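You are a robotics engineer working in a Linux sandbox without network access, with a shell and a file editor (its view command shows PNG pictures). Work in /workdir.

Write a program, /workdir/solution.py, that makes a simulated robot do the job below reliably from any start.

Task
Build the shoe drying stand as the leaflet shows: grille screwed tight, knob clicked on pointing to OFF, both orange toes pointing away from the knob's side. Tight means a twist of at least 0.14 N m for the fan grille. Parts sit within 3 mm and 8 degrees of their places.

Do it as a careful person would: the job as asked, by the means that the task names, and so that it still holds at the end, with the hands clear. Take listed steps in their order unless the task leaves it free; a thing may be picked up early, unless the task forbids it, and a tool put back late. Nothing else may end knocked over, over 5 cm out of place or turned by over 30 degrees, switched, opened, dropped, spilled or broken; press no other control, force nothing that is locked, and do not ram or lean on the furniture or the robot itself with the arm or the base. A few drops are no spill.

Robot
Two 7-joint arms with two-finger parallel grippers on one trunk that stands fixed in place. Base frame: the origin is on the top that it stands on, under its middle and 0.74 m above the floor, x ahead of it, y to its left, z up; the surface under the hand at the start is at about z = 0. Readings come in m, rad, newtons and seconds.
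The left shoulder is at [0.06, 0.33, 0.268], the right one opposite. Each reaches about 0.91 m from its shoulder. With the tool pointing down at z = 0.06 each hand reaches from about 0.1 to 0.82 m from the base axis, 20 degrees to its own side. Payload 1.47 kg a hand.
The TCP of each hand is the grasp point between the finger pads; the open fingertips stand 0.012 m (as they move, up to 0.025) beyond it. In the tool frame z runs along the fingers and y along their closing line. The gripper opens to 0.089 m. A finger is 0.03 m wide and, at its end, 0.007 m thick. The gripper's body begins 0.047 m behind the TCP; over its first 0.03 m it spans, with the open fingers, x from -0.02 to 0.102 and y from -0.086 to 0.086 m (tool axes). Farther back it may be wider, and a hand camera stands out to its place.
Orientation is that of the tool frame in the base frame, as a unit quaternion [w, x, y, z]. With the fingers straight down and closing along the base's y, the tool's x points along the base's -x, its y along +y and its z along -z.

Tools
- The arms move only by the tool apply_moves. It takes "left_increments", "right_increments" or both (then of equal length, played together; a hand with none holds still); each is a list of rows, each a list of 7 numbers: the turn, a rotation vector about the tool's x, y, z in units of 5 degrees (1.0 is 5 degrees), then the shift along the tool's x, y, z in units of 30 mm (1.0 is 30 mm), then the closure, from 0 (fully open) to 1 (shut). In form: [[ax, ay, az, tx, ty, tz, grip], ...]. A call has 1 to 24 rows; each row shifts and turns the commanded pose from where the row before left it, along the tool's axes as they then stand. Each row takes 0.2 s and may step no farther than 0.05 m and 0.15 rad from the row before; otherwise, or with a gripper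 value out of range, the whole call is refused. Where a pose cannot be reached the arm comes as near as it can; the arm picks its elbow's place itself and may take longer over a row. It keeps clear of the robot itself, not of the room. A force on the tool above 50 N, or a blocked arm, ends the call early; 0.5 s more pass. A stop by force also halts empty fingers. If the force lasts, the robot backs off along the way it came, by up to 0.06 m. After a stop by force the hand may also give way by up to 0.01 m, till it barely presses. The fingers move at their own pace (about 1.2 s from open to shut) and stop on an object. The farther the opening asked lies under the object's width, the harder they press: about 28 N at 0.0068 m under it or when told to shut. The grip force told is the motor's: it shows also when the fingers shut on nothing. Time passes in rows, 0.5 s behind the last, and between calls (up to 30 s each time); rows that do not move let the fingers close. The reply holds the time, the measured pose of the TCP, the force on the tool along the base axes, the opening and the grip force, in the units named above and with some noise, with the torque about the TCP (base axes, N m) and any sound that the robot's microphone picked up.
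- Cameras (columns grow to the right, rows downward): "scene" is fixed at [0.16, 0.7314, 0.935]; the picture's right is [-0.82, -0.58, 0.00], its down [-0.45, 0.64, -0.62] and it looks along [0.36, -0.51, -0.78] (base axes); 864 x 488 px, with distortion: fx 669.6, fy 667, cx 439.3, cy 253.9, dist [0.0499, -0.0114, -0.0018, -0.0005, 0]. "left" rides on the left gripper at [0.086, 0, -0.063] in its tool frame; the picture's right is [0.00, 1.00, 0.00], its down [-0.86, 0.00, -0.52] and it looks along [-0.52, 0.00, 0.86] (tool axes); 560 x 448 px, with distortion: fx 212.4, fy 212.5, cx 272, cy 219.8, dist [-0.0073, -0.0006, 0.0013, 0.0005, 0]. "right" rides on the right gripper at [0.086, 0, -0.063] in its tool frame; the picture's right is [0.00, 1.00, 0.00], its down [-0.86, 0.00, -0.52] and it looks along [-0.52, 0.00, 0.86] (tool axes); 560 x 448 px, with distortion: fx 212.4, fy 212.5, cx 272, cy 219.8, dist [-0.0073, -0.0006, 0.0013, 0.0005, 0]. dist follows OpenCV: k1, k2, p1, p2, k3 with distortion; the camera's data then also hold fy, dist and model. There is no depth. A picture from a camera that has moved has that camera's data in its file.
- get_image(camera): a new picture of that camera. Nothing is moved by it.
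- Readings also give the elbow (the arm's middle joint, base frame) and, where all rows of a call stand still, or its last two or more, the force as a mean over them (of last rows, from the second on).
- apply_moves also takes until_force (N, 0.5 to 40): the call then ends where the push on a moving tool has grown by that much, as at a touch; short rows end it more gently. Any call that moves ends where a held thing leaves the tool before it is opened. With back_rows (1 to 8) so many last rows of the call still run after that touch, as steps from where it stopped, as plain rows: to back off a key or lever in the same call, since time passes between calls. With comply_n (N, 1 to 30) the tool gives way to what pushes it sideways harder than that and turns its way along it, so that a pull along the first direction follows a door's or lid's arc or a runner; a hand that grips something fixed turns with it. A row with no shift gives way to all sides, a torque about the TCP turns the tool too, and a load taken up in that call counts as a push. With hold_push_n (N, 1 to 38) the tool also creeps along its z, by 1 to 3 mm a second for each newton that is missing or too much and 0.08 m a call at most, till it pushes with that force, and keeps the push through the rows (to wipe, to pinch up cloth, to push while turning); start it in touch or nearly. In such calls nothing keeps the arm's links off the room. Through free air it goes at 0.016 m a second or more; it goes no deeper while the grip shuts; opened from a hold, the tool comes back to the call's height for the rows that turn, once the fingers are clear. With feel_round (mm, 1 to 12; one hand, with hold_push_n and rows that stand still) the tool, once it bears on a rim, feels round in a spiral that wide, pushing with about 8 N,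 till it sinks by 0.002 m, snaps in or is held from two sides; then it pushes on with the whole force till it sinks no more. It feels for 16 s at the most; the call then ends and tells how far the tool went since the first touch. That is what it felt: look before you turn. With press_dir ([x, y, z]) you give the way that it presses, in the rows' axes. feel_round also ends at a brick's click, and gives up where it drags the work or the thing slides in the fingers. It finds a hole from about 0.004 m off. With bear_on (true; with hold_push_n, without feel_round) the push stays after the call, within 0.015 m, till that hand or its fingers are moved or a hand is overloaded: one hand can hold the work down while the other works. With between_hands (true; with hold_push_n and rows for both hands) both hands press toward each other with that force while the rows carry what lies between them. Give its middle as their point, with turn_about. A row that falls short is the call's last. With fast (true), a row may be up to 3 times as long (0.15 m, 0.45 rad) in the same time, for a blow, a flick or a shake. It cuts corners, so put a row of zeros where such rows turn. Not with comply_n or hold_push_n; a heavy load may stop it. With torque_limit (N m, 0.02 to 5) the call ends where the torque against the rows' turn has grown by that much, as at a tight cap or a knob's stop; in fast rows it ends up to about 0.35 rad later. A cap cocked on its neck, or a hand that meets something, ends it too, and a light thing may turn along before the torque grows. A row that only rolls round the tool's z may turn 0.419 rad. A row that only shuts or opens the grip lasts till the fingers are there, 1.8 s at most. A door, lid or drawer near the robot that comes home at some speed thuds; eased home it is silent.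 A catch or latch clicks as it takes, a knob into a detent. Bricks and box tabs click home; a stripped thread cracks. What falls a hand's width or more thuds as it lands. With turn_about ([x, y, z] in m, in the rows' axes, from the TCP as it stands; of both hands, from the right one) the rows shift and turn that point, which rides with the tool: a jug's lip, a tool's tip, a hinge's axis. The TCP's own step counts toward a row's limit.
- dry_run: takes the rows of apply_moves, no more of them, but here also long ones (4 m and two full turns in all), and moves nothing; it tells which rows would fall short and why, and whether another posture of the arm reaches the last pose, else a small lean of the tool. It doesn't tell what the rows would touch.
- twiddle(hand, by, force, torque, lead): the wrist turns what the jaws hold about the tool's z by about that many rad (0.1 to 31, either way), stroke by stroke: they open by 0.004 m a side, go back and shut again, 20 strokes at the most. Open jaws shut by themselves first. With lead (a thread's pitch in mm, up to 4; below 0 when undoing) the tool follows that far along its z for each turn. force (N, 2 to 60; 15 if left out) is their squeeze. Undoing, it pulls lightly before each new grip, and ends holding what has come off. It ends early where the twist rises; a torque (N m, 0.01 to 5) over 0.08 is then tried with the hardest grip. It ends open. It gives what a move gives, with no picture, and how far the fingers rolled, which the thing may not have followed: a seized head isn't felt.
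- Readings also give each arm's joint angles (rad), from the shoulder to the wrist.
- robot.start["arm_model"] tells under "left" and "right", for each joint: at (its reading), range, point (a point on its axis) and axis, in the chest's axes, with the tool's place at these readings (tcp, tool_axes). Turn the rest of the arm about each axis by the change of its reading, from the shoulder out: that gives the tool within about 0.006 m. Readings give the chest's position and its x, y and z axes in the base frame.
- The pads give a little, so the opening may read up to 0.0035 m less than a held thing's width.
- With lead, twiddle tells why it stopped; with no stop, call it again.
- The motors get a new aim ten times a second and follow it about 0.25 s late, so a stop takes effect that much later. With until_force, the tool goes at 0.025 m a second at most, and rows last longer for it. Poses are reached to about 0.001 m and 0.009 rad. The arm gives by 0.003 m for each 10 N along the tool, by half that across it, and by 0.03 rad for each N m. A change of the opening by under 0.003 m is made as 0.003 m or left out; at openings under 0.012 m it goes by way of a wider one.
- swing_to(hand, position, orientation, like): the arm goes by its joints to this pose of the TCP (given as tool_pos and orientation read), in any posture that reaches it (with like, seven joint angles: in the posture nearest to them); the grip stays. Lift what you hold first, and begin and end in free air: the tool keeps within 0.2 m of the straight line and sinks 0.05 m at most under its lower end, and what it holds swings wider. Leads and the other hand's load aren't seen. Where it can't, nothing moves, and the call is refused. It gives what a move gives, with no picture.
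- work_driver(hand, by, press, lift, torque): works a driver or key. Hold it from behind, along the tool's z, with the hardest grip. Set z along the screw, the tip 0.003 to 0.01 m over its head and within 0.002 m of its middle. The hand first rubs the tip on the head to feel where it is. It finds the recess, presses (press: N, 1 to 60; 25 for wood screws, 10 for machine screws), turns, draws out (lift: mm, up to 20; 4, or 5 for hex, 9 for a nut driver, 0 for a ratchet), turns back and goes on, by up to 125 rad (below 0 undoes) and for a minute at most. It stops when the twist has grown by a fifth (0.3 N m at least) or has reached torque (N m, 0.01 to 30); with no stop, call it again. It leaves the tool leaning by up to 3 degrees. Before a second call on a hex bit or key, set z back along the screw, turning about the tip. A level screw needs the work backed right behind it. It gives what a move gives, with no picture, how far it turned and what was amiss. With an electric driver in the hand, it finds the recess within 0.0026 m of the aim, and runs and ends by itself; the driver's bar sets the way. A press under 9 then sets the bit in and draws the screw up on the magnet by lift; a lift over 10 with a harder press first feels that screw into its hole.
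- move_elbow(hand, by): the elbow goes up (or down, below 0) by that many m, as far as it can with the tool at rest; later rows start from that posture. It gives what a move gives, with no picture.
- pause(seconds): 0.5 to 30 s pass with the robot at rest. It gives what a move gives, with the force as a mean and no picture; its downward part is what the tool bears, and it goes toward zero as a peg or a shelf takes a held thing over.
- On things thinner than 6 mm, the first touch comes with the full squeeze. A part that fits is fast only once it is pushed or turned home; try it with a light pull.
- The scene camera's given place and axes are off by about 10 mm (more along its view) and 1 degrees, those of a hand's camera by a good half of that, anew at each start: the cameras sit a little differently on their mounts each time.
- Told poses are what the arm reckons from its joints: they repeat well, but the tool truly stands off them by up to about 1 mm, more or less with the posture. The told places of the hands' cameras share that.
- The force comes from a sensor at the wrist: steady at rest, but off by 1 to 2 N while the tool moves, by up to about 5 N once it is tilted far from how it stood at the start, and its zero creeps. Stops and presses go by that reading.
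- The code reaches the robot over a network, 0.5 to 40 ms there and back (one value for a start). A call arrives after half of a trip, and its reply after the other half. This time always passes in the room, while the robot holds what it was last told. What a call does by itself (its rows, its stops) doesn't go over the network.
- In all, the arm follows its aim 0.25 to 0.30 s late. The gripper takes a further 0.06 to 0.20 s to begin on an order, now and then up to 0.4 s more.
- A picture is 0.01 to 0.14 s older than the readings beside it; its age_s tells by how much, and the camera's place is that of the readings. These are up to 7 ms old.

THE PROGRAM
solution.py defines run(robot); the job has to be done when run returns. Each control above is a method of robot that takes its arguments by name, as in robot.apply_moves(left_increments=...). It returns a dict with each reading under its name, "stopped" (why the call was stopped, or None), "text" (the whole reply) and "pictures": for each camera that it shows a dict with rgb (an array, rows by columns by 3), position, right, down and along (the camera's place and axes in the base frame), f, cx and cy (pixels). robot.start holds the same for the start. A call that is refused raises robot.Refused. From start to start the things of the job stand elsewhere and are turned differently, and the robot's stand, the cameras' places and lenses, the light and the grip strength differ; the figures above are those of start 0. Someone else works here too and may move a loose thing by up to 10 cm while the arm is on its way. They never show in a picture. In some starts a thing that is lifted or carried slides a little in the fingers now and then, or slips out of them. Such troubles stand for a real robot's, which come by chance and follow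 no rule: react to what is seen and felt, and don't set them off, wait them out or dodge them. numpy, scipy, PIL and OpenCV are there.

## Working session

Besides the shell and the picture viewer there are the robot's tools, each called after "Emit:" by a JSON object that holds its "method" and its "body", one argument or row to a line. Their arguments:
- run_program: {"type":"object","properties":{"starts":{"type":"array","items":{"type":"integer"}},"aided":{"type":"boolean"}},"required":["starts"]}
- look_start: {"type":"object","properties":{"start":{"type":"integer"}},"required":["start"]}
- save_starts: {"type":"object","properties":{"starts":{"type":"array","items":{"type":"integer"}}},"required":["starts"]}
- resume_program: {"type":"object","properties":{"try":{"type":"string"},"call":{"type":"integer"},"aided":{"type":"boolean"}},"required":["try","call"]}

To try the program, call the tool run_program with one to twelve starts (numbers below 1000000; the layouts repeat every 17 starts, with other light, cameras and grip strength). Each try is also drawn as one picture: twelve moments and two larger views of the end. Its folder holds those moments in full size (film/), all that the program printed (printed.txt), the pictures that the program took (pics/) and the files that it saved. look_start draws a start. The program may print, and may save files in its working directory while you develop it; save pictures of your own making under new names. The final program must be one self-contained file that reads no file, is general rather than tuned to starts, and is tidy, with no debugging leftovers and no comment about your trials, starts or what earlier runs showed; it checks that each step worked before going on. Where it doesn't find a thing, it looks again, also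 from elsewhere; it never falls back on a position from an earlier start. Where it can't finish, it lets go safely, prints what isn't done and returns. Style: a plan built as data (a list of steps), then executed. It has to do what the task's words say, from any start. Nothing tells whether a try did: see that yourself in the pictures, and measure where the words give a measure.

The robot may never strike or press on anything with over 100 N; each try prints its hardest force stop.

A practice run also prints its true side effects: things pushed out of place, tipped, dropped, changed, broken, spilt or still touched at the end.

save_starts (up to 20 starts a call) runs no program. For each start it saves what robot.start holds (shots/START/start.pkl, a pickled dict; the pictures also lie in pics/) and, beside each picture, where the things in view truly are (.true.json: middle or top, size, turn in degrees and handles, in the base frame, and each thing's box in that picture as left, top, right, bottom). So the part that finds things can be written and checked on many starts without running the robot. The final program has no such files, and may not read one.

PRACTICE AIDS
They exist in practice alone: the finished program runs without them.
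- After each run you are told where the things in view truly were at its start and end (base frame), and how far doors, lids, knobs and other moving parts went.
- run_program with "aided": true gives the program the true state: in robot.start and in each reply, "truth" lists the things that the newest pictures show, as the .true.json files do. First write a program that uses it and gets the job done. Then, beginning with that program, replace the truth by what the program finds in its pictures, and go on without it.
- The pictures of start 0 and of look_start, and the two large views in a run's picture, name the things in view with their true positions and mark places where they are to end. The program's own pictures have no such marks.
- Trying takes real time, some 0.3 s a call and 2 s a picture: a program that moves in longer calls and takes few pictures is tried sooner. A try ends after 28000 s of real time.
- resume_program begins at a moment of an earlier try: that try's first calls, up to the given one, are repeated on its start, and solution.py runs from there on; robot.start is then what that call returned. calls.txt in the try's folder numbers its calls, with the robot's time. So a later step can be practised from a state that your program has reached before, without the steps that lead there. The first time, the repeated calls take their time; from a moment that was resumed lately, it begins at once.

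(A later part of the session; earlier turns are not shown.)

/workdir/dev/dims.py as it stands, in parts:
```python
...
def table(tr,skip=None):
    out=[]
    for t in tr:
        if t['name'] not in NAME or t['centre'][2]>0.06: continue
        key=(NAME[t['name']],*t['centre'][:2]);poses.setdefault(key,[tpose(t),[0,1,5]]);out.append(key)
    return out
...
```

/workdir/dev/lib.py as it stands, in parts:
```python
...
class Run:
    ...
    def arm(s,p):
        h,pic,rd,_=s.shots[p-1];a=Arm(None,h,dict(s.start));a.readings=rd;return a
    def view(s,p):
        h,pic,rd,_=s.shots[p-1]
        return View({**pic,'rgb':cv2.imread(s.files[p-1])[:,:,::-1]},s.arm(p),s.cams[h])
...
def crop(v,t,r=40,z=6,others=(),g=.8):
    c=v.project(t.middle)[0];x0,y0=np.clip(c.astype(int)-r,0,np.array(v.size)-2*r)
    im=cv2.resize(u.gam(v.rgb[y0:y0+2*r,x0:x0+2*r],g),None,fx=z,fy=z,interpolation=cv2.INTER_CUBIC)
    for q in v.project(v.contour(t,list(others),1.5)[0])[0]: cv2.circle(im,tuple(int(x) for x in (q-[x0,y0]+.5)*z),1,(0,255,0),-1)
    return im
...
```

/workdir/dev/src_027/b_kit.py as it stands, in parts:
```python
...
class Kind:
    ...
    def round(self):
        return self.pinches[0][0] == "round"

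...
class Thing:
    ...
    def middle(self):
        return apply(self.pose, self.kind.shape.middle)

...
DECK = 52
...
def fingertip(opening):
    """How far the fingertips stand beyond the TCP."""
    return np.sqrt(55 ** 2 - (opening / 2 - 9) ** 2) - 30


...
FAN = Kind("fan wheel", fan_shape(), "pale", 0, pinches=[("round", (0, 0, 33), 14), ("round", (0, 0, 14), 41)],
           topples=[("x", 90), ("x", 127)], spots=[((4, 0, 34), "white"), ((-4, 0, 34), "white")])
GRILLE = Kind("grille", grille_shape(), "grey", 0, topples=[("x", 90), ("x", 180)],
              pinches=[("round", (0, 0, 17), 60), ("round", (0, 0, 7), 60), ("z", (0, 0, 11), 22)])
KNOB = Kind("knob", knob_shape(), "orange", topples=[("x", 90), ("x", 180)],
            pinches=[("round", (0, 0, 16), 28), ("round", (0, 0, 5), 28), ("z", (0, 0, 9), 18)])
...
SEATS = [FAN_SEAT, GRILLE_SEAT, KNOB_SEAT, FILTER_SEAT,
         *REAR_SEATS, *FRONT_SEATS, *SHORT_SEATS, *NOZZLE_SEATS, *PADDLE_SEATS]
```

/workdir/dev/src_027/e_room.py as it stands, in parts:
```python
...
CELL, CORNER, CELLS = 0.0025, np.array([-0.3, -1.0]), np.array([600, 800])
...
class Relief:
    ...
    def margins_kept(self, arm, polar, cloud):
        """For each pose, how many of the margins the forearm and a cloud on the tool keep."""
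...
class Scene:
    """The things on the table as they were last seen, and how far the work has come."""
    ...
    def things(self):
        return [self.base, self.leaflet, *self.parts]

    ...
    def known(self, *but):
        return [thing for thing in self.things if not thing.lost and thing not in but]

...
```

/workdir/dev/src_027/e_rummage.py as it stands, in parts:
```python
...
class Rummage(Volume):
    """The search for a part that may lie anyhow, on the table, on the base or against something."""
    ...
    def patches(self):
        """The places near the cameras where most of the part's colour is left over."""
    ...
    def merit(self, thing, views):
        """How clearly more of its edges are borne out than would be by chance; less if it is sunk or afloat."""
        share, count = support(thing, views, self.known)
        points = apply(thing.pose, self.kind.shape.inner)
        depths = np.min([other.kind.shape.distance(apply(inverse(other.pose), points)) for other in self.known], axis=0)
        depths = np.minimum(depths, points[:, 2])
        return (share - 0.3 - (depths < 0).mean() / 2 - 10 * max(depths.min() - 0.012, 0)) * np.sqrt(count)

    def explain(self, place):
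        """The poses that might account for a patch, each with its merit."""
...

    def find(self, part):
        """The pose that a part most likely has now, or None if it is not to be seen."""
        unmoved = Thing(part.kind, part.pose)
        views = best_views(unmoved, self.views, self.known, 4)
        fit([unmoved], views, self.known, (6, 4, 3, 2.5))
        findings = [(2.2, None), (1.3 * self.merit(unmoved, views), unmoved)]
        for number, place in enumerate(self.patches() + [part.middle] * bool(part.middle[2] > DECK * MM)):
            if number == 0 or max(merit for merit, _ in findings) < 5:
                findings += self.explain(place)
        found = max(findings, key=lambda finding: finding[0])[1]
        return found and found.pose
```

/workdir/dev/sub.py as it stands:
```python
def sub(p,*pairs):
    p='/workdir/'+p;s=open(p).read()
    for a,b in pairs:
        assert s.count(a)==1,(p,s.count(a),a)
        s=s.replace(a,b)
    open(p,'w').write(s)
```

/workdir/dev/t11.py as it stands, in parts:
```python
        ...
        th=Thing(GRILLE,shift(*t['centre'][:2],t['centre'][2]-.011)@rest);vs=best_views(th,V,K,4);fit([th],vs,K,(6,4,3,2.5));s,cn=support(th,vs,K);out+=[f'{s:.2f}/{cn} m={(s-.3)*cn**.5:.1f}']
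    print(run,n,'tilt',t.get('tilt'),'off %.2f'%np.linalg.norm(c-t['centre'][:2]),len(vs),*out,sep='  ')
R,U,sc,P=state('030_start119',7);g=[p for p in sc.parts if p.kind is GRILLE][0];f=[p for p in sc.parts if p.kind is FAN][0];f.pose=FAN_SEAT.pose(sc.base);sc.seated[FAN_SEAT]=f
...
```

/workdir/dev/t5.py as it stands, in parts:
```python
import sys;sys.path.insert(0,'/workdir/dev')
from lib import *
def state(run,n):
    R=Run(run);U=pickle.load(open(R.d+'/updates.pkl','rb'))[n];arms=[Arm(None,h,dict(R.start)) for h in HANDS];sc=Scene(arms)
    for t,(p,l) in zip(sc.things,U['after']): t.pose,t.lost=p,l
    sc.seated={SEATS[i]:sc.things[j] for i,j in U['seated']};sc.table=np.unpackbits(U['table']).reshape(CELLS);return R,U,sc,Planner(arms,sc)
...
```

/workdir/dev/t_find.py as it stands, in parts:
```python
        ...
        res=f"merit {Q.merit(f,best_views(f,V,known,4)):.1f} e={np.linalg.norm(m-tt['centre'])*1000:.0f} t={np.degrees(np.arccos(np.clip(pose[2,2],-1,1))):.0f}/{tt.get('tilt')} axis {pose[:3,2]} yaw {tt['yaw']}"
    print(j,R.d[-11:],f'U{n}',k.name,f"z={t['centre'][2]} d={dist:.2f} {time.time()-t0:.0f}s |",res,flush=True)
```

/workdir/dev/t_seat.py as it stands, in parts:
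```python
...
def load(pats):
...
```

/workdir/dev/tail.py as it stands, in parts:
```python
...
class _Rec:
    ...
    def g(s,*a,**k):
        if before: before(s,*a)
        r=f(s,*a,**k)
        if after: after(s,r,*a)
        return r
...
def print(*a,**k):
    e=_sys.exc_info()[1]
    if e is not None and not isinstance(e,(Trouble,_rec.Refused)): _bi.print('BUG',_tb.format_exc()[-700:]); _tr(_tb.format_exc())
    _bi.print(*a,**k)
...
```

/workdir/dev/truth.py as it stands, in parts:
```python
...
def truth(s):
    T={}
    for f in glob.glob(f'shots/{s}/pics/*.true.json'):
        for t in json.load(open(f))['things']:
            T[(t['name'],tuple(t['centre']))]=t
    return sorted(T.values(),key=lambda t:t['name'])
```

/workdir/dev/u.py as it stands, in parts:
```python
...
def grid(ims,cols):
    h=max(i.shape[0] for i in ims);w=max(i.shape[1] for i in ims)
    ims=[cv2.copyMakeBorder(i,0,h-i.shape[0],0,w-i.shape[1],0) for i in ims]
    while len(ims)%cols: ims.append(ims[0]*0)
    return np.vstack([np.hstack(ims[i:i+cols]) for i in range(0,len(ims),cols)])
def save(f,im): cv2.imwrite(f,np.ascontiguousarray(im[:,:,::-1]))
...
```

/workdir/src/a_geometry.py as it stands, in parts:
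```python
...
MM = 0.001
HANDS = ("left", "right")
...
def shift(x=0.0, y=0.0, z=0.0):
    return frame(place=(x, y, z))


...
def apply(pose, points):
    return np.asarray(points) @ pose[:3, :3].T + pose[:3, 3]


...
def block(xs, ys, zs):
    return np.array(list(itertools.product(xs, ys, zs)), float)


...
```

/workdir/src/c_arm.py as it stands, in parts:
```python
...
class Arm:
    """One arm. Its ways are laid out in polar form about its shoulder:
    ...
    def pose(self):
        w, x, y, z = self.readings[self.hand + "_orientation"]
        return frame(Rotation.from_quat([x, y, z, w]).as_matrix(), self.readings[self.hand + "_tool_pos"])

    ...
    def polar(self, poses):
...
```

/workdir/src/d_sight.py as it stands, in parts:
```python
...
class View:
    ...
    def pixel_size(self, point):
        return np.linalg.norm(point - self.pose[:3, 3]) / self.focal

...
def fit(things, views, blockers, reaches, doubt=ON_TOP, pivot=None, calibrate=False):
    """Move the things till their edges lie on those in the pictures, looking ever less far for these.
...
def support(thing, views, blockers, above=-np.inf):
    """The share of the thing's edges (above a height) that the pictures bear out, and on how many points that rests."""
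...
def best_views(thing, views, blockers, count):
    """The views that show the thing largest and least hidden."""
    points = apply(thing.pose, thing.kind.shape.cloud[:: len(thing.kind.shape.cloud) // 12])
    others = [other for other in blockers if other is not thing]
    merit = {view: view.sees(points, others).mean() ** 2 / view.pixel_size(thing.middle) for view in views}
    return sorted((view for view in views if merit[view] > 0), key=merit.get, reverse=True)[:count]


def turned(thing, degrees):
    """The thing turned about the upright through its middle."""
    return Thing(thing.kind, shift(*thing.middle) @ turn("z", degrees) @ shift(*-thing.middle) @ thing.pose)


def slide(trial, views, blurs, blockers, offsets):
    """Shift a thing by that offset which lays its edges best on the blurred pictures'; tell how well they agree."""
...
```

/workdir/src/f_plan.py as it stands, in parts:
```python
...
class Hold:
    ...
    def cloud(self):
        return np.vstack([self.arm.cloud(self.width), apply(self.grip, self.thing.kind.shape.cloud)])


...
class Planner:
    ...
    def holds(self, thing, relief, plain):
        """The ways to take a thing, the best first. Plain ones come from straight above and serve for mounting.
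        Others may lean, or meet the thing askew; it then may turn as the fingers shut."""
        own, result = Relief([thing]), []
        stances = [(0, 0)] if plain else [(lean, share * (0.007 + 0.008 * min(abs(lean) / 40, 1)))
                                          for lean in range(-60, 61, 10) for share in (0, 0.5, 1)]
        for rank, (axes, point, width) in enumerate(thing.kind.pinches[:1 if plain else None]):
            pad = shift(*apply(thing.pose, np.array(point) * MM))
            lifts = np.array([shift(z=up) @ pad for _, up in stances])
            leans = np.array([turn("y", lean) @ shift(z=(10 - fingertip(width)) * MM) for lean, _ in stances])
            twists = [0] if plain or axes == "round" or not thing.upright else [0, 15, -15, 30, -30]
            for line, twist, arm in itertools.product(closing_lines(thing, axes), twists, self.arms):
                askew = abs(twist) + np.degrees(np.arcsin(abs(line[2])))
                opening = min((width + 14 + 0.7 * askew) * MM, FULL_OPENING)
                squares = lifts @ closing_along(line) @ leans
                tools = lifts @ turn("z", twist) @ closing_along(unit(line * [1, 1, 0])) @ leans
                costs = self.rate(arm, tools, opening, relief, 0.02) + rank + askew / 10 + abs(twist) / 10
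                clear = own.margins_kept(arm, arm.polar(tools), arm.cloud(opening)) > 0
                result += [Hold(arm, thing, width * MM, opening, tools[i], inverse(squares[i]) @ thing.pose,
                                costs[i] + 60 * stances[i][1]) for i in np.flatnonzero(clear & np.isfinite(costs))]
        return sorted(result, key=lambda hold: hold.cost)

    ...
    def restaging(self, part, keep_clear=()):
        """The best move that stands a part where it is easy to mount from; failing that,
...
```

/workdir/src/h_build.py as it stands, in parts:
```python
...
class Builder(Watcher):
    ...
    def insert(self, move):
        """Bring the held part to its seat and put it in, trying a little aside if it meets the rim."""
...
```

View /tmp/a.png

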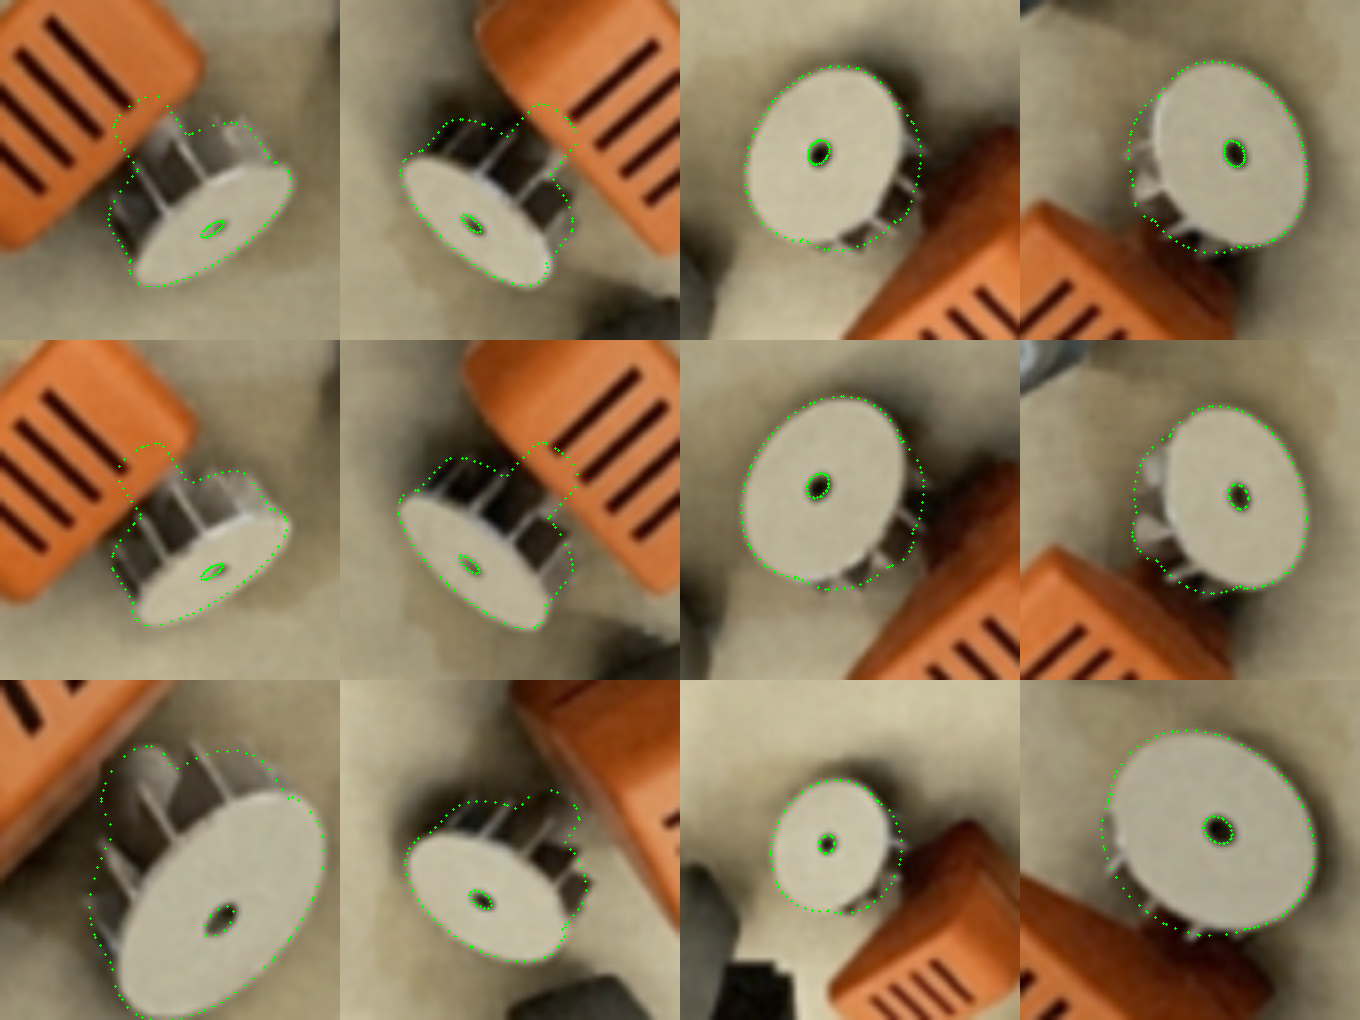

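```bash
cd /workdir && cat > dev/t14.py <<'E'
import sys;sys.path.insert(0,'/workdir/dev')
from t5 import *
# benchmark of Rummage on the saved updates
only=sys.argv[1].split(',') if len(sys.argv)>1 and sys.argv[1] else None
for d in sorted(glob.glob('/workdir/runs/0[3-9]*/updates.pkl')):
    run=d.split('/')[-2];UU=pickle.load(open(d,'rb'));R=Run(run);seen=collections.Counter()
    if len(sys.argv)>2 and not run.startswith(sys.argv[2]): continue
    for n,U in enumerate(UU):
        arms=[Arm(None,h,dict(R.start)) for h in HANDS];sc=Scene(arms)
        for t,(p,l) in zip(sc.things,U['after']): t.pose,t.lost=p,l
        sc.seated={SEATS[i]:sc.things[j] for i,j in U['seated']};sc.table=np.unpackbits(U['table']).reshape(CELLS)
        c=np.mean([R.arm(p).pose[:2,3] for p in U['pics']],0)
        for t,(name,p,l) in zip(sc.things,U['before']):
            if not l or t not in sc.parts or (only and name not in only): continue
            T={tuple(x['centre']):x for q in U['pics'] for x in R.truth(q,t.kind)}.values()
            T=[x for x in T if all(np.linalg.norm(o.middle-x['centre'])>.02 for o in sc.parts if o is not t and o.kind is t.kind)]
            if len(T)!=1 or np.linalg.norm(c-T[0]['centre'][:2])>.15: continue
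            x=T[0];key=tuple(np.round(x['centre'],2));seen[key]+=1
            if seen[key]>3: continue
            keep=t.pose,t.lost;t.pose,t.lost=p,True;t0=time.time()
            V=[R.view(q) for q in U['pics']];Q=Rummage(t.kind,V,sc);pose=Q.find(t)
            out='LOST'
            if pose is not None:
                th=Thing(t.kind,pose);L=np.vstack(t.kind.shape.solids);e=np.linalg.norm(apply(pose,(L.min(0)+L.max(0))/2)-x['centre'])*1e3;tl=np.degrees(np.arccos(np.clip(pose[2,2],-1,1)))
                out=f"{'ok ' if e<4 and abs(tl-(x.get('tilt') or 0))<7 else 'BAD'} e={e:.1f} tilt {tl:.0f} m={Q.merit(th,best_views(th,V,Q.known,4)):.1f}"
            print(run,n,name,'tilt',x.get('tilt'),'z',x['centre'][2],'off %.2f'%np.linalg.norm(c-x['centre'][:2]),out,f'{time.time()-t0:.0f}s',flush=True)
            t.pose,t.lost=keep
E
timeout 570 python dev/t14.py > /tmp/b0.txt; wc -l /tmp/b0.txt; grep -E "fan|BAD|LOST" /tmp/b0.txt
```

```text
35 /tmp/b0.txt
030_start119 0 fan wheel tilt 127 z 0.016 off 0.12 ok  e=1.8 tilt 127 m=6.5 5s
030_start119 1 fan wheel tilt 90 z 0.021 off 0.00 ok  e=1.6 tilt 90 m=2.1 14s
030_start119 3 fan wheel tilt 90 z 0.021 off 0.00 ok  e=1.0 tilt 90 m=3.2 14s
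030_start119 5 fan wheel tilt 90 z 0.021 off 0.00 ok  e=1.8 tilt 90 m=3.8 15s
030_start119 7 fan wheel tilt 0 z 0.017 off 0.00 ok  e=0.9 tilt 0 m=6.0 4s
030_start120 0 fan wheel tilt 127 z 0.016 off 0.07 ok  e=0.2 tilt 127 m=5.0 5s
030_start120 1 fan wheel tilt 90 z 0.021 off 0.06 ok  e=1.0 tilt 90 m=4.0 15s
030_start120 2 fan wheel tilt 90 z 0.021 off 0.00 ok  e=0.9 tilt 90 m=3.8 15s
030_start120 3 fan wheel tilt 90 z 0.021 off 0.00 ok  e=2.1 tilt 91 m=4.3 15s
030_start120 4 fan wheel tilt 0 z 0.017 off 0.00 ok  e=0.2 tilt 0 m=6.3 5s
030_start120 5 fan wheel tilt 127 z 0.016 off 0.06 LOST 15s
030_start120 6 fan wheel tilt 127 z 0.016 off 0.08 LOST 17s
030_start120 7 fan wheel tilt 127 z 0.016 off 0.02 LOST 14s
030_start120 9 fan wheel tilt 90 z 0.021 off 0.00 ok  e=1.0 tilt 90 m=4.2 5s
030_start120 10 fan wheel tilt 0 z 0.017 off 0.00 ok  e=1.1 tilt 0 m=6.6 5s
```

```bash
cd /workdir && cat /tmp/b0.txt | grep -v fan | cut -c1-100; cp -r src dev/src_031; (python dev/t14.py "fan wheel" > /tmp/bf0.txt 2>&1 &) ; cat > dev/t15.py <<'E'
import sys;sys.path.insert(0,'/workdir/dev')
from t5 import *
ims=[]
for run,n in [('030_start119',1),('030_start123',10),('030_start123',14),('031_start113',33)]:
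    R,U,sc,P=state(run,n);g=[p for p in sc.parts if p.kind is FAN][0];K=sc.known(g)
    V=[R.view(p) for p in U['pics']]
    th=Thing(FAN,g.pose);fit([th],V,K,(4,3,2.5));print(n,support(th,V,K),th.middle,[round(support(th,[v],K)[0],2) for v in V])
    ims+=[crop(v,th,34,5) for v in V]
u.save('/tmp/a.png',u.grid(ims,4))
E
python dev/t15.py; sed -n '/^class Shape/,$p' src/a_geometry.py
```

```text
030_start119 4 grille tilt 90 z 0.03 off 0.00 ok  e=0.5 tilt 90 m=7.6 7s
030_start119 6 grille tilt 180 z 0.011 off 0.00 ok  e=1.1 tilt 180 m=10.7 6s
030_start120 11 knob tilt 180 z 0.009 off 0.05 ok  e=1.1 tilt 180 m=8.8 25s
030_start120 12 knob tilt 180 z 0.009 off 0.02 ok  e=0.4 tilt 180 m=9.1 26s
030_start120 13 knob tilt 86 z 0.014 off 0.00 ok  e=0.8 tilt 90 m=5.0 26s
030_start120 14 knob tilt 0 z 0.009 off 0.00 ok  e=0.4 tilt 0 m=7.0 26s
030_start120 15 long duct tilt 90 z 0.017 off 0.13 ok  e=0.4 tilt 90 m=6.6 12s
030_start120 16 long duct tilt 90 z 0.017 off 0.00 ok  e=0.3 tilt 90 m=8.1 12s
030_start120 17 long duct tilt 0 z 0.048 off 0.00 ok  e=1.0 tilt 0 m=8.5 14s
030_start121 0 grille tilt 0 z 0.011 off 0.05 ok  e=0.3 tilt 0 m=17.4 6s
030_start121 1 grille tilt 0 z 0.011 off 0.02 ok  e=0.4 tilt 0 m=17.8 7s
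030_start121 2 knob tilt 180 z 0.009 off 0.05 ok  e=0.5 tilt 180 m=8.1 27s
030_start121 3 knob tilt 90 z 0.014 off 0.01 ok  e=0.7 tilt 90 m=5.7 26s
030_start121 4 knob tilt 0 z 0.009 off 0.00 ok  e=1.0 tilt 0 m=6.8 25s
030_start121 5 filter tilt 90 z 0.006 off 0.05 ok  e=0.9 tilt 90 m=9.1 18s
030_start121 6 filter tilt 90 z 0.006 off 0.00 ok  e=0.5 tilt 90 m=11.6 17s
030_start121 7 filter tilt 0 z 0.023 off 0.00 ok  e=0.8 tilt 0 m=7.6 10s
030_start122 0 long duct tilt 90 z 0.017 off 0.08 ok  e=0.3 tilt 90 m=7.3 16s
030_start122 1 long duct tilt 0 z 0.048 off 0.00 ok  e=0.4 tilt 0 m=7.3 14s
030_start122 3 nozzle tilt 0 z 0.029 off 0.00 ok  e=0.4 tilt 0 m=13.0 46s
1 (np.float64(0.47467998506098386), 268) [0.48 0.55 0.02] [np.float64(0.48), np.float64(0.52), np.float64(0.42), np.float64(0.42)]
10 (np.float64(0.5408640814104653), 194) [ 0.38 -0.03  0.02] [np.float64(0.67), np.float64(0.54), np.float64(0.55), np.float64(0.4)]
14 (np.float64(0.5391781043856676), 192) [ 0.38 -0.03  0.02] [np.float64(0.58), np.float64(0.58), np.float64(0.53), np.float64(0.41)]
33 (np.float64(0.4677393839644136), 249) [0.5  0.48 0.02] [np.float64(0.46), np.float64(0.47), np.float64(0.38), np.float64(0.5)]
class Shape:
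    """A union of convex solids with marks on it, given in mm.

    A mark is a flat loop of points with the dark side on its left, seen from outside,
    and a sign: 1 if the loop is dark within, -1 if it is light within.
    """

    def __init__(self, solids, marks=()):
        self.solids = [np.asarray(solid, float) * MM for solid in solids]
        loops = [np.asarray(loop, float) * MM for loop, _ in marks]
        self.points = np.vstack(self.solids + loops)
        self.middles = np.array([(solid.min(0) + solid.max(0)) / 2 for solid in self.solids])
        self.radii = np.array([np.linalg.norm(solid - middle, axis=1).max()
                               for solid, middle in zip(self.solids, self.middles)])
        self.middle = (self.points.min(0) + self.points.max(0)) / 2
        self.radius = np.linalg.norm(self.points - self.middle, axis=1).max()
        self.planes, edges, first = [], [], 0
        for number, solid in enumerate(self.solids):
            hull = ConvexHull(solid)
            self.planes.append(np.unique(hull.equations.round(6) + 0.0, axis=0))
            for face, corner in np.ndindex(hull.neighbors.shape):
                other = hull.neighbors[face, corner]
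                one, two = hull.equations[face, :3], hull.equations[other, :3]
                if face < other and one @ two < 1 - 1e-9:
                    ends = np.delete(hull.simplices[face], corner) + first
                    edges.append((ends, one, two, unit(one + two), number))
            first += len(solid)
        for loop, (_, sign) in zip(loops, marks):
            following = np.roll(loop, -1, 0)
            normal = unit(np.cross(loop, following).sum(0))
            for i, along in enumerate(unit(following - loop)):
                ends = np.array([i, (i + 1) % len(loop)]) + first
                edges.append((ends, normal, -normal, sign * np.cross(along, normal), -1))
            first += len(loop)
        self.ends, self.face, self.other_face, self.outward, self.owner = map(np.array, zip(*edges))

    def cloud(self):
        """Points all over the surface, closer together on small solids."""
        points = []
        for solid, radius in zip(self.solids, self.radii):
            spacing = np.clip(radius / 7, 0.004, 0.012)
            for corners in solid[ConvexHull(solid).simplices]:
                count = int(np.ptp(corners, axis=0).max() / spacing) + 1
                shares = np.array([(i, j, count - i - j) for i in range(count + 1) for j in range(count + 1 - i)])
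                points.append(shares @ corners / count)
        points = np.vstack(points)
        return points[np.unique((points / 0.003).round(), axis=0, return_index=True)[1]]

    def inner(self):
        """A few points that lie a little under the surface."""
        points = self.cloud[np.random.default_rng(0).choice(len(self.cloud), 60)]
        return points + unit(self.middle - points) * (0.003 + self.radius / 25)

    def distance(self, points):
        """A lower bound on the distance of each point from the shape; below zero within it."""
        return np.min([(points @ planes[:, :3].T + planes[:, 3]).max(1) for planes in self.planes], axis=0)

    def hits(self, eyes, rays, swell=0.0):
        """Where each ray enters each solid, in lengths of the ray (inf for a miss)."""
        eyes, rays = np.broadcast_arrays(eyes, rays)
        result = np.full((len(self.solids), len(rays)), np.inf)
        to_middles = self.middles[:, None] - eyes
        ahead = np.maximum(dot(to_middles, unit(rays)), 0)
        near = dot(to_middles, to_middles) - ahead ** 2 < (self.radii[:, None] + swell) ** 2
        for number in np.flatnonzero(near.any(1)):
            normals, offsets = self.planes[number][:, :3].T, self.planes[number][:, 3]
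            rate = rays[near[number]] @ normals + 1e-12
            at = (swell - eyes[near[number]] @ normals - offsets) / rate
            enter = np.where(rate < 0, at, 0).max(1)
            leave = np.where(rate > 0, at, np.inf).min(1)
            result[number, near[number]] = np.where(enter < leave, enter, np.inf)
        return result
```

View /tmp/a.png

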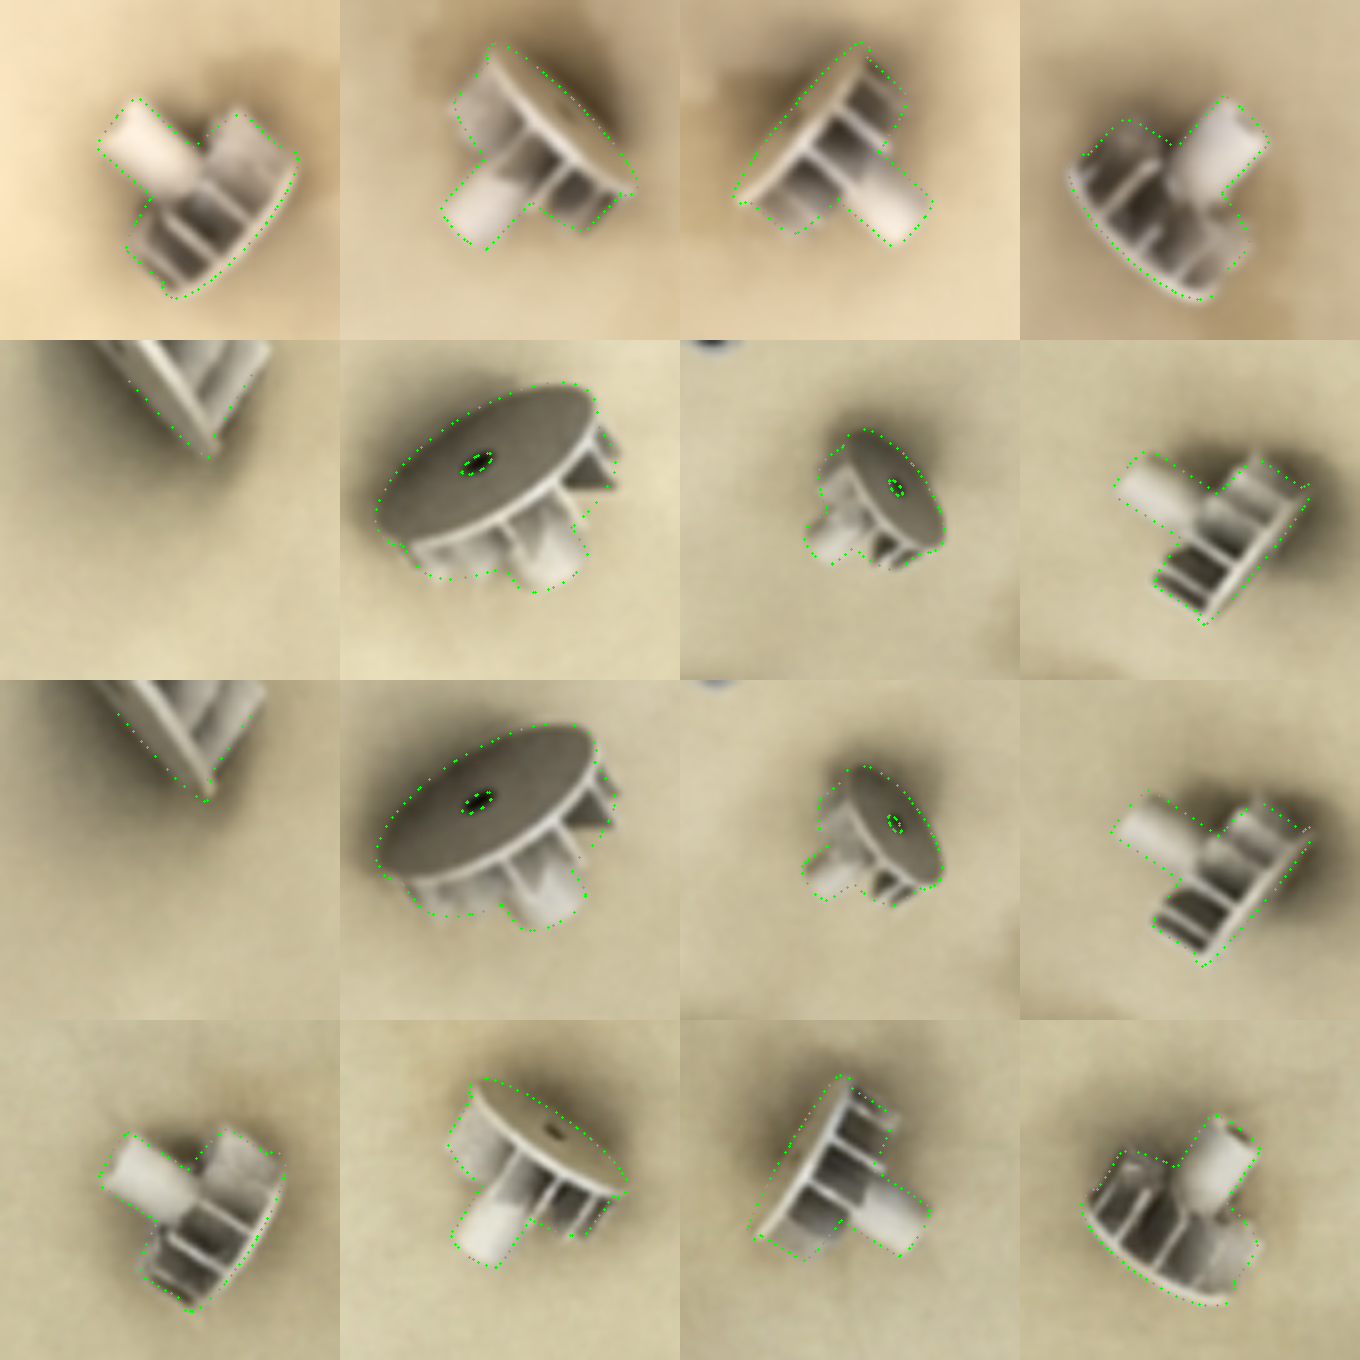

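```bash
cd /workdir && for r in 030_start119 030_start120; do grep -E "TROUBLE|found fan|lost fan|TAKE.*fan|NUDGE.*fan|held" runs/$r/trace.txt | grep -A1 -E "fan" | cut -c1-130 | head -48; done; cat > dev/t16.py <<'E'
import sys;sys.path.insert(0,'/workdir/dev')
from t5 import *
for run,n,kind in [('030_start119',1,FAN),('030_start119',3,FAN),('030_start119',5,FAN),('030_start120',1,FAN),('030_start120',2,FAN),('030_start120',3,FAN),('030_start120',9,FAN),('030_start123',14,FAN),('031_start113',33,FAN),('030_start120',13,KNOB),('030_start121',3,KNOB),('030_start119',4,GRILLE)]:
    R,U,sc,P=state(run,n);g=[p for p in sc.parts if p.kind is kind][0]
    m=P.restaging(g)
    if not m: print(run,n,None);continue
    h=m.hold;ends=apply(h.grip,np.array([[0,0,kind.shape.points[:,2].max()],[0,0,.014 if kind is FAN else 0],[0,0,0]]))*1e3-[0,0,fingertip(h.width*1e3)]
    print(run,n,kind.name,h.arm.polar(h.tool),h.width,'cost %.1f'%h.cost,'goal',round(m.goal[2,2],1),ends[:,[0,2]].round(1).tolist())
E
python dev/t16.py; cat /tmp/bf0.txt
```

```text
TAKE #41 t=63.0 fan wheel left [ 0.36 13.04  0.05 -0.   -0.   16.96] cost 0.0
    held p16 w=0.0133 err=[-0.9 -0.1  0.1] yaw=0 tilt=0 grip [-0.2  0.  47.4]
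--
   U0 found fan wheel in base [-0.29   0.018  0.016] tilt 127 sup 0.69 err=[ 0.2  1.9 -0. ] yaw=0 tilt=127
TAKE #72 t=126.9 fan wheel left [   0.5     0.21    0.04   -9.32   17.7  -152.22] cost 5.2
    held p21 w=0.0409 err=[ 0.6  2.  -0. ] yaw=0 tilt=127 grip [11.5  0.  14.9]
   U1 found fan wheel in base [-0.499 -0.089  0.022] tilt 90 sup 0.43 err=[-1.1  0.6  0.9] yaw=0 tilt=90
TAKE #154 t=299.3 fan wheel left [  0.44  27.83   0.05   1.45 -49.98   1.67] cost 1.9
!!! TROUBLE #168 p45 the fingers did not shut rightly on the fan wheel
   U3 found fan wheel in base [-0.501 -0.086  0.022] tilt 90 sup 0.49 err=[-0.4  0.3  0.9] yaw=0 tilt=90
    held p50 w=0.0592 err=[-0.9  0.5  0.1] yaw=0 tilt=0 grip [-2.   0.   7.4]
TAKE #209 t=430.7 fan wheel left [  0.45  27.9    0.05   0.91 -49.99   1.05] cost 7.4
!!! TROUBLE #218 p56 the fingers did not shut rightly on the fan wheel
   U5 found fan wheel in base [-0.502 -0.083  0.022] tilt 90 sup 0.53 err=[-1.5  0.7  0.9] yaw=0 tilt=90
    held p61 w=0.0589 err=[-0.2  0.5  0.1] yaw=0 tilt=90 grip [-3.4  0.  33.3]
TAKE #259 t=535.3 fan wheel left [  0.47  27.89   0.03   2.96 -59.93   2.83] cost 5.4
    held p67 w=0.0412 err=[-2.3 -0.5  0.9] yaw=0 tilt=90 grip [ 7.   0.  25.9]
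   U7 found fan wheel in base [-0.361 -0.175  0.017] tilt 0 sup 0.62 err=[-0.5  0.7  0.1] yaw=0 tilt=0
TAKE #285 t=584.0 fan wheel left [ 0.33 16.79  0.05 -0.    0.   -1.79] cost 0.0
    held p74 w=0.0136 err=[-1.7  0.1  0.1] yaw=0 tilt=0 grip [-0.2  0.2 48.8]
TAKE #47 t=73.8 fan wheel right [ 0.73 17.36  0.05 -0.41 -9.99 -2.36] cost 0.2
    held p16 w=0.0133 err=[-0.5 -0.3  0.1] yaw=0 tilt=0 grip [-5.8  0.3 47.5]
TAKE #69 t=121.3 fan wheel right [ 0.38 60.    0.05 -0.    0.   -0.  ] cost 0.0
    held p20 w=0.014 err=[ 0.3 -0.3  0.1] yaw=0 tilt=0 grip [ 0.2  0.4 47.2]
--
   U0 found fan wheel in base [-0.091 -0.139  0.016] tilt 127 sup 0.59 err=[-0.1  0.2 -0. ] yaw=0 tilt=127
NUDGE #93 fan wheel right [  0.53  45.26   0.08  -0.   -20.    -0.01] [-0.031  0.074]
   U1 found fan wheel in base [-0.105 -0.146  0.022] tilt 90 sup 0.55 err=[-0.4 -0.   0.9] yaw=0 tilt=90
TAKE #117 t=201.2 fan wheel right [ 0.53 47.02  0.04 -0.   -0.   24.78] cost 1.5
    held p30 w=0.041 err=[0.1 0.4 0.9] yaw=0 tilt=90 grip [14.   0.  13.8]
   U2 found fan wheel in base [-0.097 -0.291  0.022] tilt 90 sup 0.54 err=[-0.1  0.2  0.9] yaw=0 tilt=90
TAKE #153 t=278.4 fan wheel right [  0.41  60.43   0.05   0.42 -50.     0.48] cost 2.1
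!!! TROUBLE #167 p36 the fingers did not shut rightly on the fan wheel
   U3 found fan wheel in base [-0.098 -0.292  0.019] tilt 91 sup 0.57 err=[-0.4 -1.2 -1.7] yaw=0 tilt=90
TAKE #184 t=347.3 fan wheel left [  0.36 -53.62   0.03  48.43  35.42 126.18] cost 3.9
    held p41 w=0.0413 err=[ 0.  -1.1 -1.7] yaw=0 tilt=90 grip [ 7.3  0.  25.7]
   U4 found fan wheel in base [-0.071 -0.316  0.017] tilt 0 sup 0.64 err=[ 0.1 -0.1  0.1] yaw=0 tilt=0
TAKE #214 t=409.7 fan wheel left [  0.36 -58.16   0.05  -0.    -0.    28.16] cost 0.0
    held p48 w=0.014 err=[-0.4 -0.3  0.1] yaw=0 tilt=0 grip [-0.1  0.2 48.2]
--
   U5 still lost fan wheel
   U6 still lost fan wheel
   U7 still lost fan wheel
   U8 found fan wheel in base [ 0.057 -0.129  0.016] tilt 127 sup 0.53 err=[ 0.2 -0.8 -0. ] yaw=0 tilt=127
TAKE #327 t=642.1 fan wheel right [  0.43  30.64   0.03   3.46 -19.7    9.96] cost 2.4
    held p79 w=0.041 err=[ 0.1 -0.6 -0. ] yaw=0 tilt=127 grip [13.4  0.   9.7]
   U9 found fan wheel in base [-0.071 -0.315  0.022] tilt 90 sup 0.56 err=[ 0.1 -0.5  0.9] yaw=0 tilt=90
TAKE #363 t=718.1 fan wheel right [  0.39  61.71   0.03  -1.64 -59.98  -1.56] cost 4.4
    held p85 w=0.041 err=[-0.6 -1.7  0.9] yaw=0 tilt=90 grip [ 7.  -0.  25.9]
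   U10 found fan wheel in base [-0.045 -0.316  0.017] tilt 0 sup 0.66 err=[0.4 1.  0.1] yaw=0 tilt=0
TAKE #394 t=773.5 fan wheel left [  0.38 -60.3    0.05  -0.     0.   -29.7 ] cost 0.0
    held p92 w=0.014 err=[-0.4  0.5  0.1] yaw=0 tilt=0 grip [-0.1  0.1 47.3]
030_start119 1 fan wheel [  0.44  27.83   0.05   1.45 -49.98   1.67] 0.014 cost 1.9 goal 1.0 [[-12.3, -1.3], [0.7, 14.2], [9.7, 24.9]]
030_start119 3 fan wheel [  0.45  27.9    0.05   0.91 -49.99   1.05] 0.014 cost 1.9 goal 1.0 [[-12.3, -1.3], [0.7, 14.2], [9.7, 24.9]]
030_start119 5 fan wheel [ 0.48 27.96  0.04 -0.   -0.    2.76] 0.041 cost 1.2 goal 0.0 [[-20.2, -10.0], [0.0, -10.0], [14.0, -10.0]]
030_start120 1 fan wheel [ 0.53 47.02  0.04 -0.   -0.   24.78] 0.041 cost 1.5 goal 0.0 [[-20.2, -10.0], [-0.0, -10.0], [14.0, -10.0]]
030_start120 2 fan wheel [  0.41  60.43   0.05   0.42 -50.     0.48] 0.014 cost 2.1 goal 1.0 [[-12.3, -1.3], [0.7, 14.2], [9.7, 24.9]]
030_start120 3 fan wheel [  0.43  60.35   0.03  12.69 -58.64  12.21] 0.041 cost 2.8 goal 1.0 [[-10.5, -27.3], [-0.0, -10.0], [7.3, 2.0]]
030_start120 9 fan wheel [  0.39  61.71   0.03  -1.64 -59.98  -1.56] 0.041 cost 3.1 goal 1.0 [[-10.1, -27.5], [-0.0, -10.0], [7.0, 2.1]]
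030_start123 14 fan wheel [  0.44  44.45   0.03 -28.9   -8.06 105.58] 0.041 cost 4.9 goal 1.0 [[17.5, -20.1], [-0.0, -10.0], [-12.1, -3.0]]
031_start113 33 fan wheel [  0.44  17.48   0.04  13.38 -58.49  12.89] 0.014 cost 2.5 goal 1.0 [[-13.6, -3.5], [-3.5, 14.0], [3.5, 26.1]]
030_start120 13 knob [  0.4   64.05   0.03 -14.19 -58.3  -13.68] 0.028 cost 2.4 goal 1.0 [[-7.7, -8.3], [1.5, 7.6], [1.5, 7.6]]
030_start121 3 knob [  0.47  48.08   0.03 -27.1   12.87  64.59] 0.028 cost 2.3 goal 1.0 [[5.3, -5.5], [-10.6, 3.6], [-10.6, 3.6]]
030_start119 4 grille [ 0.45 19.44  0.05 -7.97 39.2  11.49] 0.06 cost 2.1 goal 1.0 [[13.7, -1.9], [-3.4, 12.4], [-3.4, 12.4]]
030_start119 0 fan wheel tilt 127 z 0.016 off 0.12 ok  e=1.8 tilt 127 m=6.5 5s
030_start119 1 fan wheel tilt 90 z 0.021 off 0.00 ok  e=1.6 tilt 90 m=2.1 15s
```

```bash
cd /workdir && python - <<'E'
import sys; sys.path.insert(0,'dev')
from sub import sub
sub('src/f_plan.py',
("""                clear = own.margins_kept(arm, arm.polar(tools), arm.cloud(opening)) > 0
""","""                clear = firm & (own.margins_kept(arm, arm.polar(tools), arm.cloud(opening)) > 0)
"""),
("""            twists = [0] if plain""","""            firm = np.array([axes != "round" or up < 0.6 * width * MM for _, up in stances])
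            twists = [0] if plain"""))
sub('src/e_rummage.py',
("""    def find(self, part):""",'''    def sweep(self, place):
        """The rests on the table round a place, each with its merit. These are found by their edges alone,
        since in some light a part has the colour of the table."""
        offsets = block(range(-16, 17), range(-16, 17), [0]) * 0.003
        for rest in self.kind.rests:
            centred = Thing(self.kind, shift(*(place - apply(rest, self.kind.shape.middle))[:2]) @ rest)
            views = best_views(centred, self.views, [], 4)
            blurs = [max(1, round(0.003 / view.pixel_size(place))) for view in views]
            trials = [turned(centred, yaw) for yaw in range(0, 360, 15) if len(views) > 1]
            for trial in sorted(trials, key=lambda trial: -slide(trial, views, blurs, [], offsets))[:3]:
                shown = best_views(trial, views, self.known, 4)
                fit([trial], shown, self.known, (8, 6, 4, 3, 2.5))
                yield 0.8 * self.merit(trial, shown), trial

    def find(self, part):'''),
("""        for number, place in enumerate(self.patches() + [part.middle] * bool(part.middle[2] > DECK * MM)):
            if number == 0 or max(merit for merit, _ in findings) < 5:
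                findings += self.explain(place)
""","""        places = self.patches() + [part.middle] * bool(part.middle[2] > DECK * MM)
        for number, (method, place) in enumerate(itertools.product((self.explain, self.sweep), places)):
            if number == 0 or max(merit for merit, _ in findings) < 5:
                findings += method(place)
"""))
E
sleep 420; cat /tmp/bf0.txt
```

```text
030_start119 0 fan wheel tilt 127 z 0.016 off 0.12 ok  e=1.8 tilt 127 m=6.5 5s
030_start119 1 fan wheel tilt 90 z 0.021 off 0.00 ok  e=1.6 tilt 90 m=2.1 15s
030_start119 3 fan wheel tilt 90 z 0.021 off 0.00 ok  e=1.0 tilt 90 m=3.2 14s
030_start119 5 fan wheel tilt 90 z 0.021 off 0.00 ok  e=1.8 tilt 90 m=3.8 15s
030_start119 7 fan wheel tilt 0 z 0.017 off 0.00 ok  e=0.9 tilt 0 m=6.0 5s
030_start120 0 fan wheel tilt 127 z 0.016 off 0.07 ok  e=0.2 tilt 127 m=5.0 5s
030_start120 1 fan wheel tilt 90 z 0.021 off 0.06 ok  e=1.0 tilt 90 m=4.0 15s
030_start120 2 fan wheel tilt 90 z 0.021 off 0.00 ok  e=0.9 tilt 90 m=3.8 15s
030_start120 3 fan wheel tilt 90 z 0.021 off 0.00 ok  e=2.1 tilt 91 m=4.3 15s
030_start120 4 fan wheel tilt 0 z 0.017 off 0.00 ok  e=0.2 tilt 0 m=6.3 5s
030_start120 5 fan wheel tilt 127 z 0.016 off 0.06 LOST 15s
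030_start120 6 fan wheel tilt 127 z 0.016 off 0.08 LOST 15s
030_start120 7 fan wheel tilt 127 z 0.016 off 0.02 LOST 13s
030_start120 9 fan wheel tilt 90 z 0.021 off 0.00 ok  e=1.0 tilt 90 m=4.2 5s
030_start120 10 fan wheel tilt 0 z 0.017 off 0.00 ok  e=1.1 tilt 0 m=6.6 5s
030_start123 3 fan wheel tilt 127 z 0.016 off 0.04 ok  e=0.8 tilt 127 m=5.4 5s
030_start123 5 fan wheel tilt 127 z 0.016 off 0.07 ok  e=0.5 tilt 127 m=4.9 16s
030_start123 6 fan wheel tilt 127 z 0.016 off 0.07 ok  e=0.1 tilt 127 m=5.4 5s
030_start123 7 fan wheel tilt 90 z 0.021 off 0.00 LOST 17s
030_start123 8 fan wheel tilt 90 z 0.021 off 0.01 LOST 15s
030_start123 11 fan wheel tilt 90 z 0.021 off 0.00 LOST 17s
030_start123 15 fan wheel tilt 0 z 0.017 off 0.00 ok  e=1.3 tilt 0 m=6.7 5s
031_start113 0 fan wheel tilt 127 z 0.016 off 0.01 LOST 17s
031_start113 2 fan wheel tilt 127 z 0.016 off 0.01 LOST 14s
031_start113 10 fan wheel tilt 127 z 0.016 off 0.15 LOST 16s
031_start113 31 fan wheel tilt 90 z 0.021 off 0.06 ok  e=1.5 tilt 90 m=3.3 15s
031_start113 33 fan wheel tilt 90 z 0.021 off 0.00 ok  e=1.7 tilt 90 m=2.6 14s
031_start113 34 fan wheel tilt 90 z 0.021 off 0.00 ok  e=1.4 tilt 90 m=2.2 15s
031_start113 35 fan wheel tilt 90 z 0.021 off 0.00 ok  e=1.3 tilt 90 m=2.0 14s
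031_start119 0 fan wheel tilt 127 z 0.068 off 0.07 ok  e=1.2 tilt 127 m=7.6 5s
031_start119 2 fan wheel tilt 90 z 0.021 off 0.00 ok  e=1.3 tilt 90 m=2.4 15s
031_start119 3 fan wheel tilt 90 z 0.021 off 0.00 ok  e=1.2 tilt 90 m=2.2 15s
031_start119 4 fan wheel tilt 90 z 0.021 off 0.00 ok  e=1.2 tilt 90 m=2.5 15s
```

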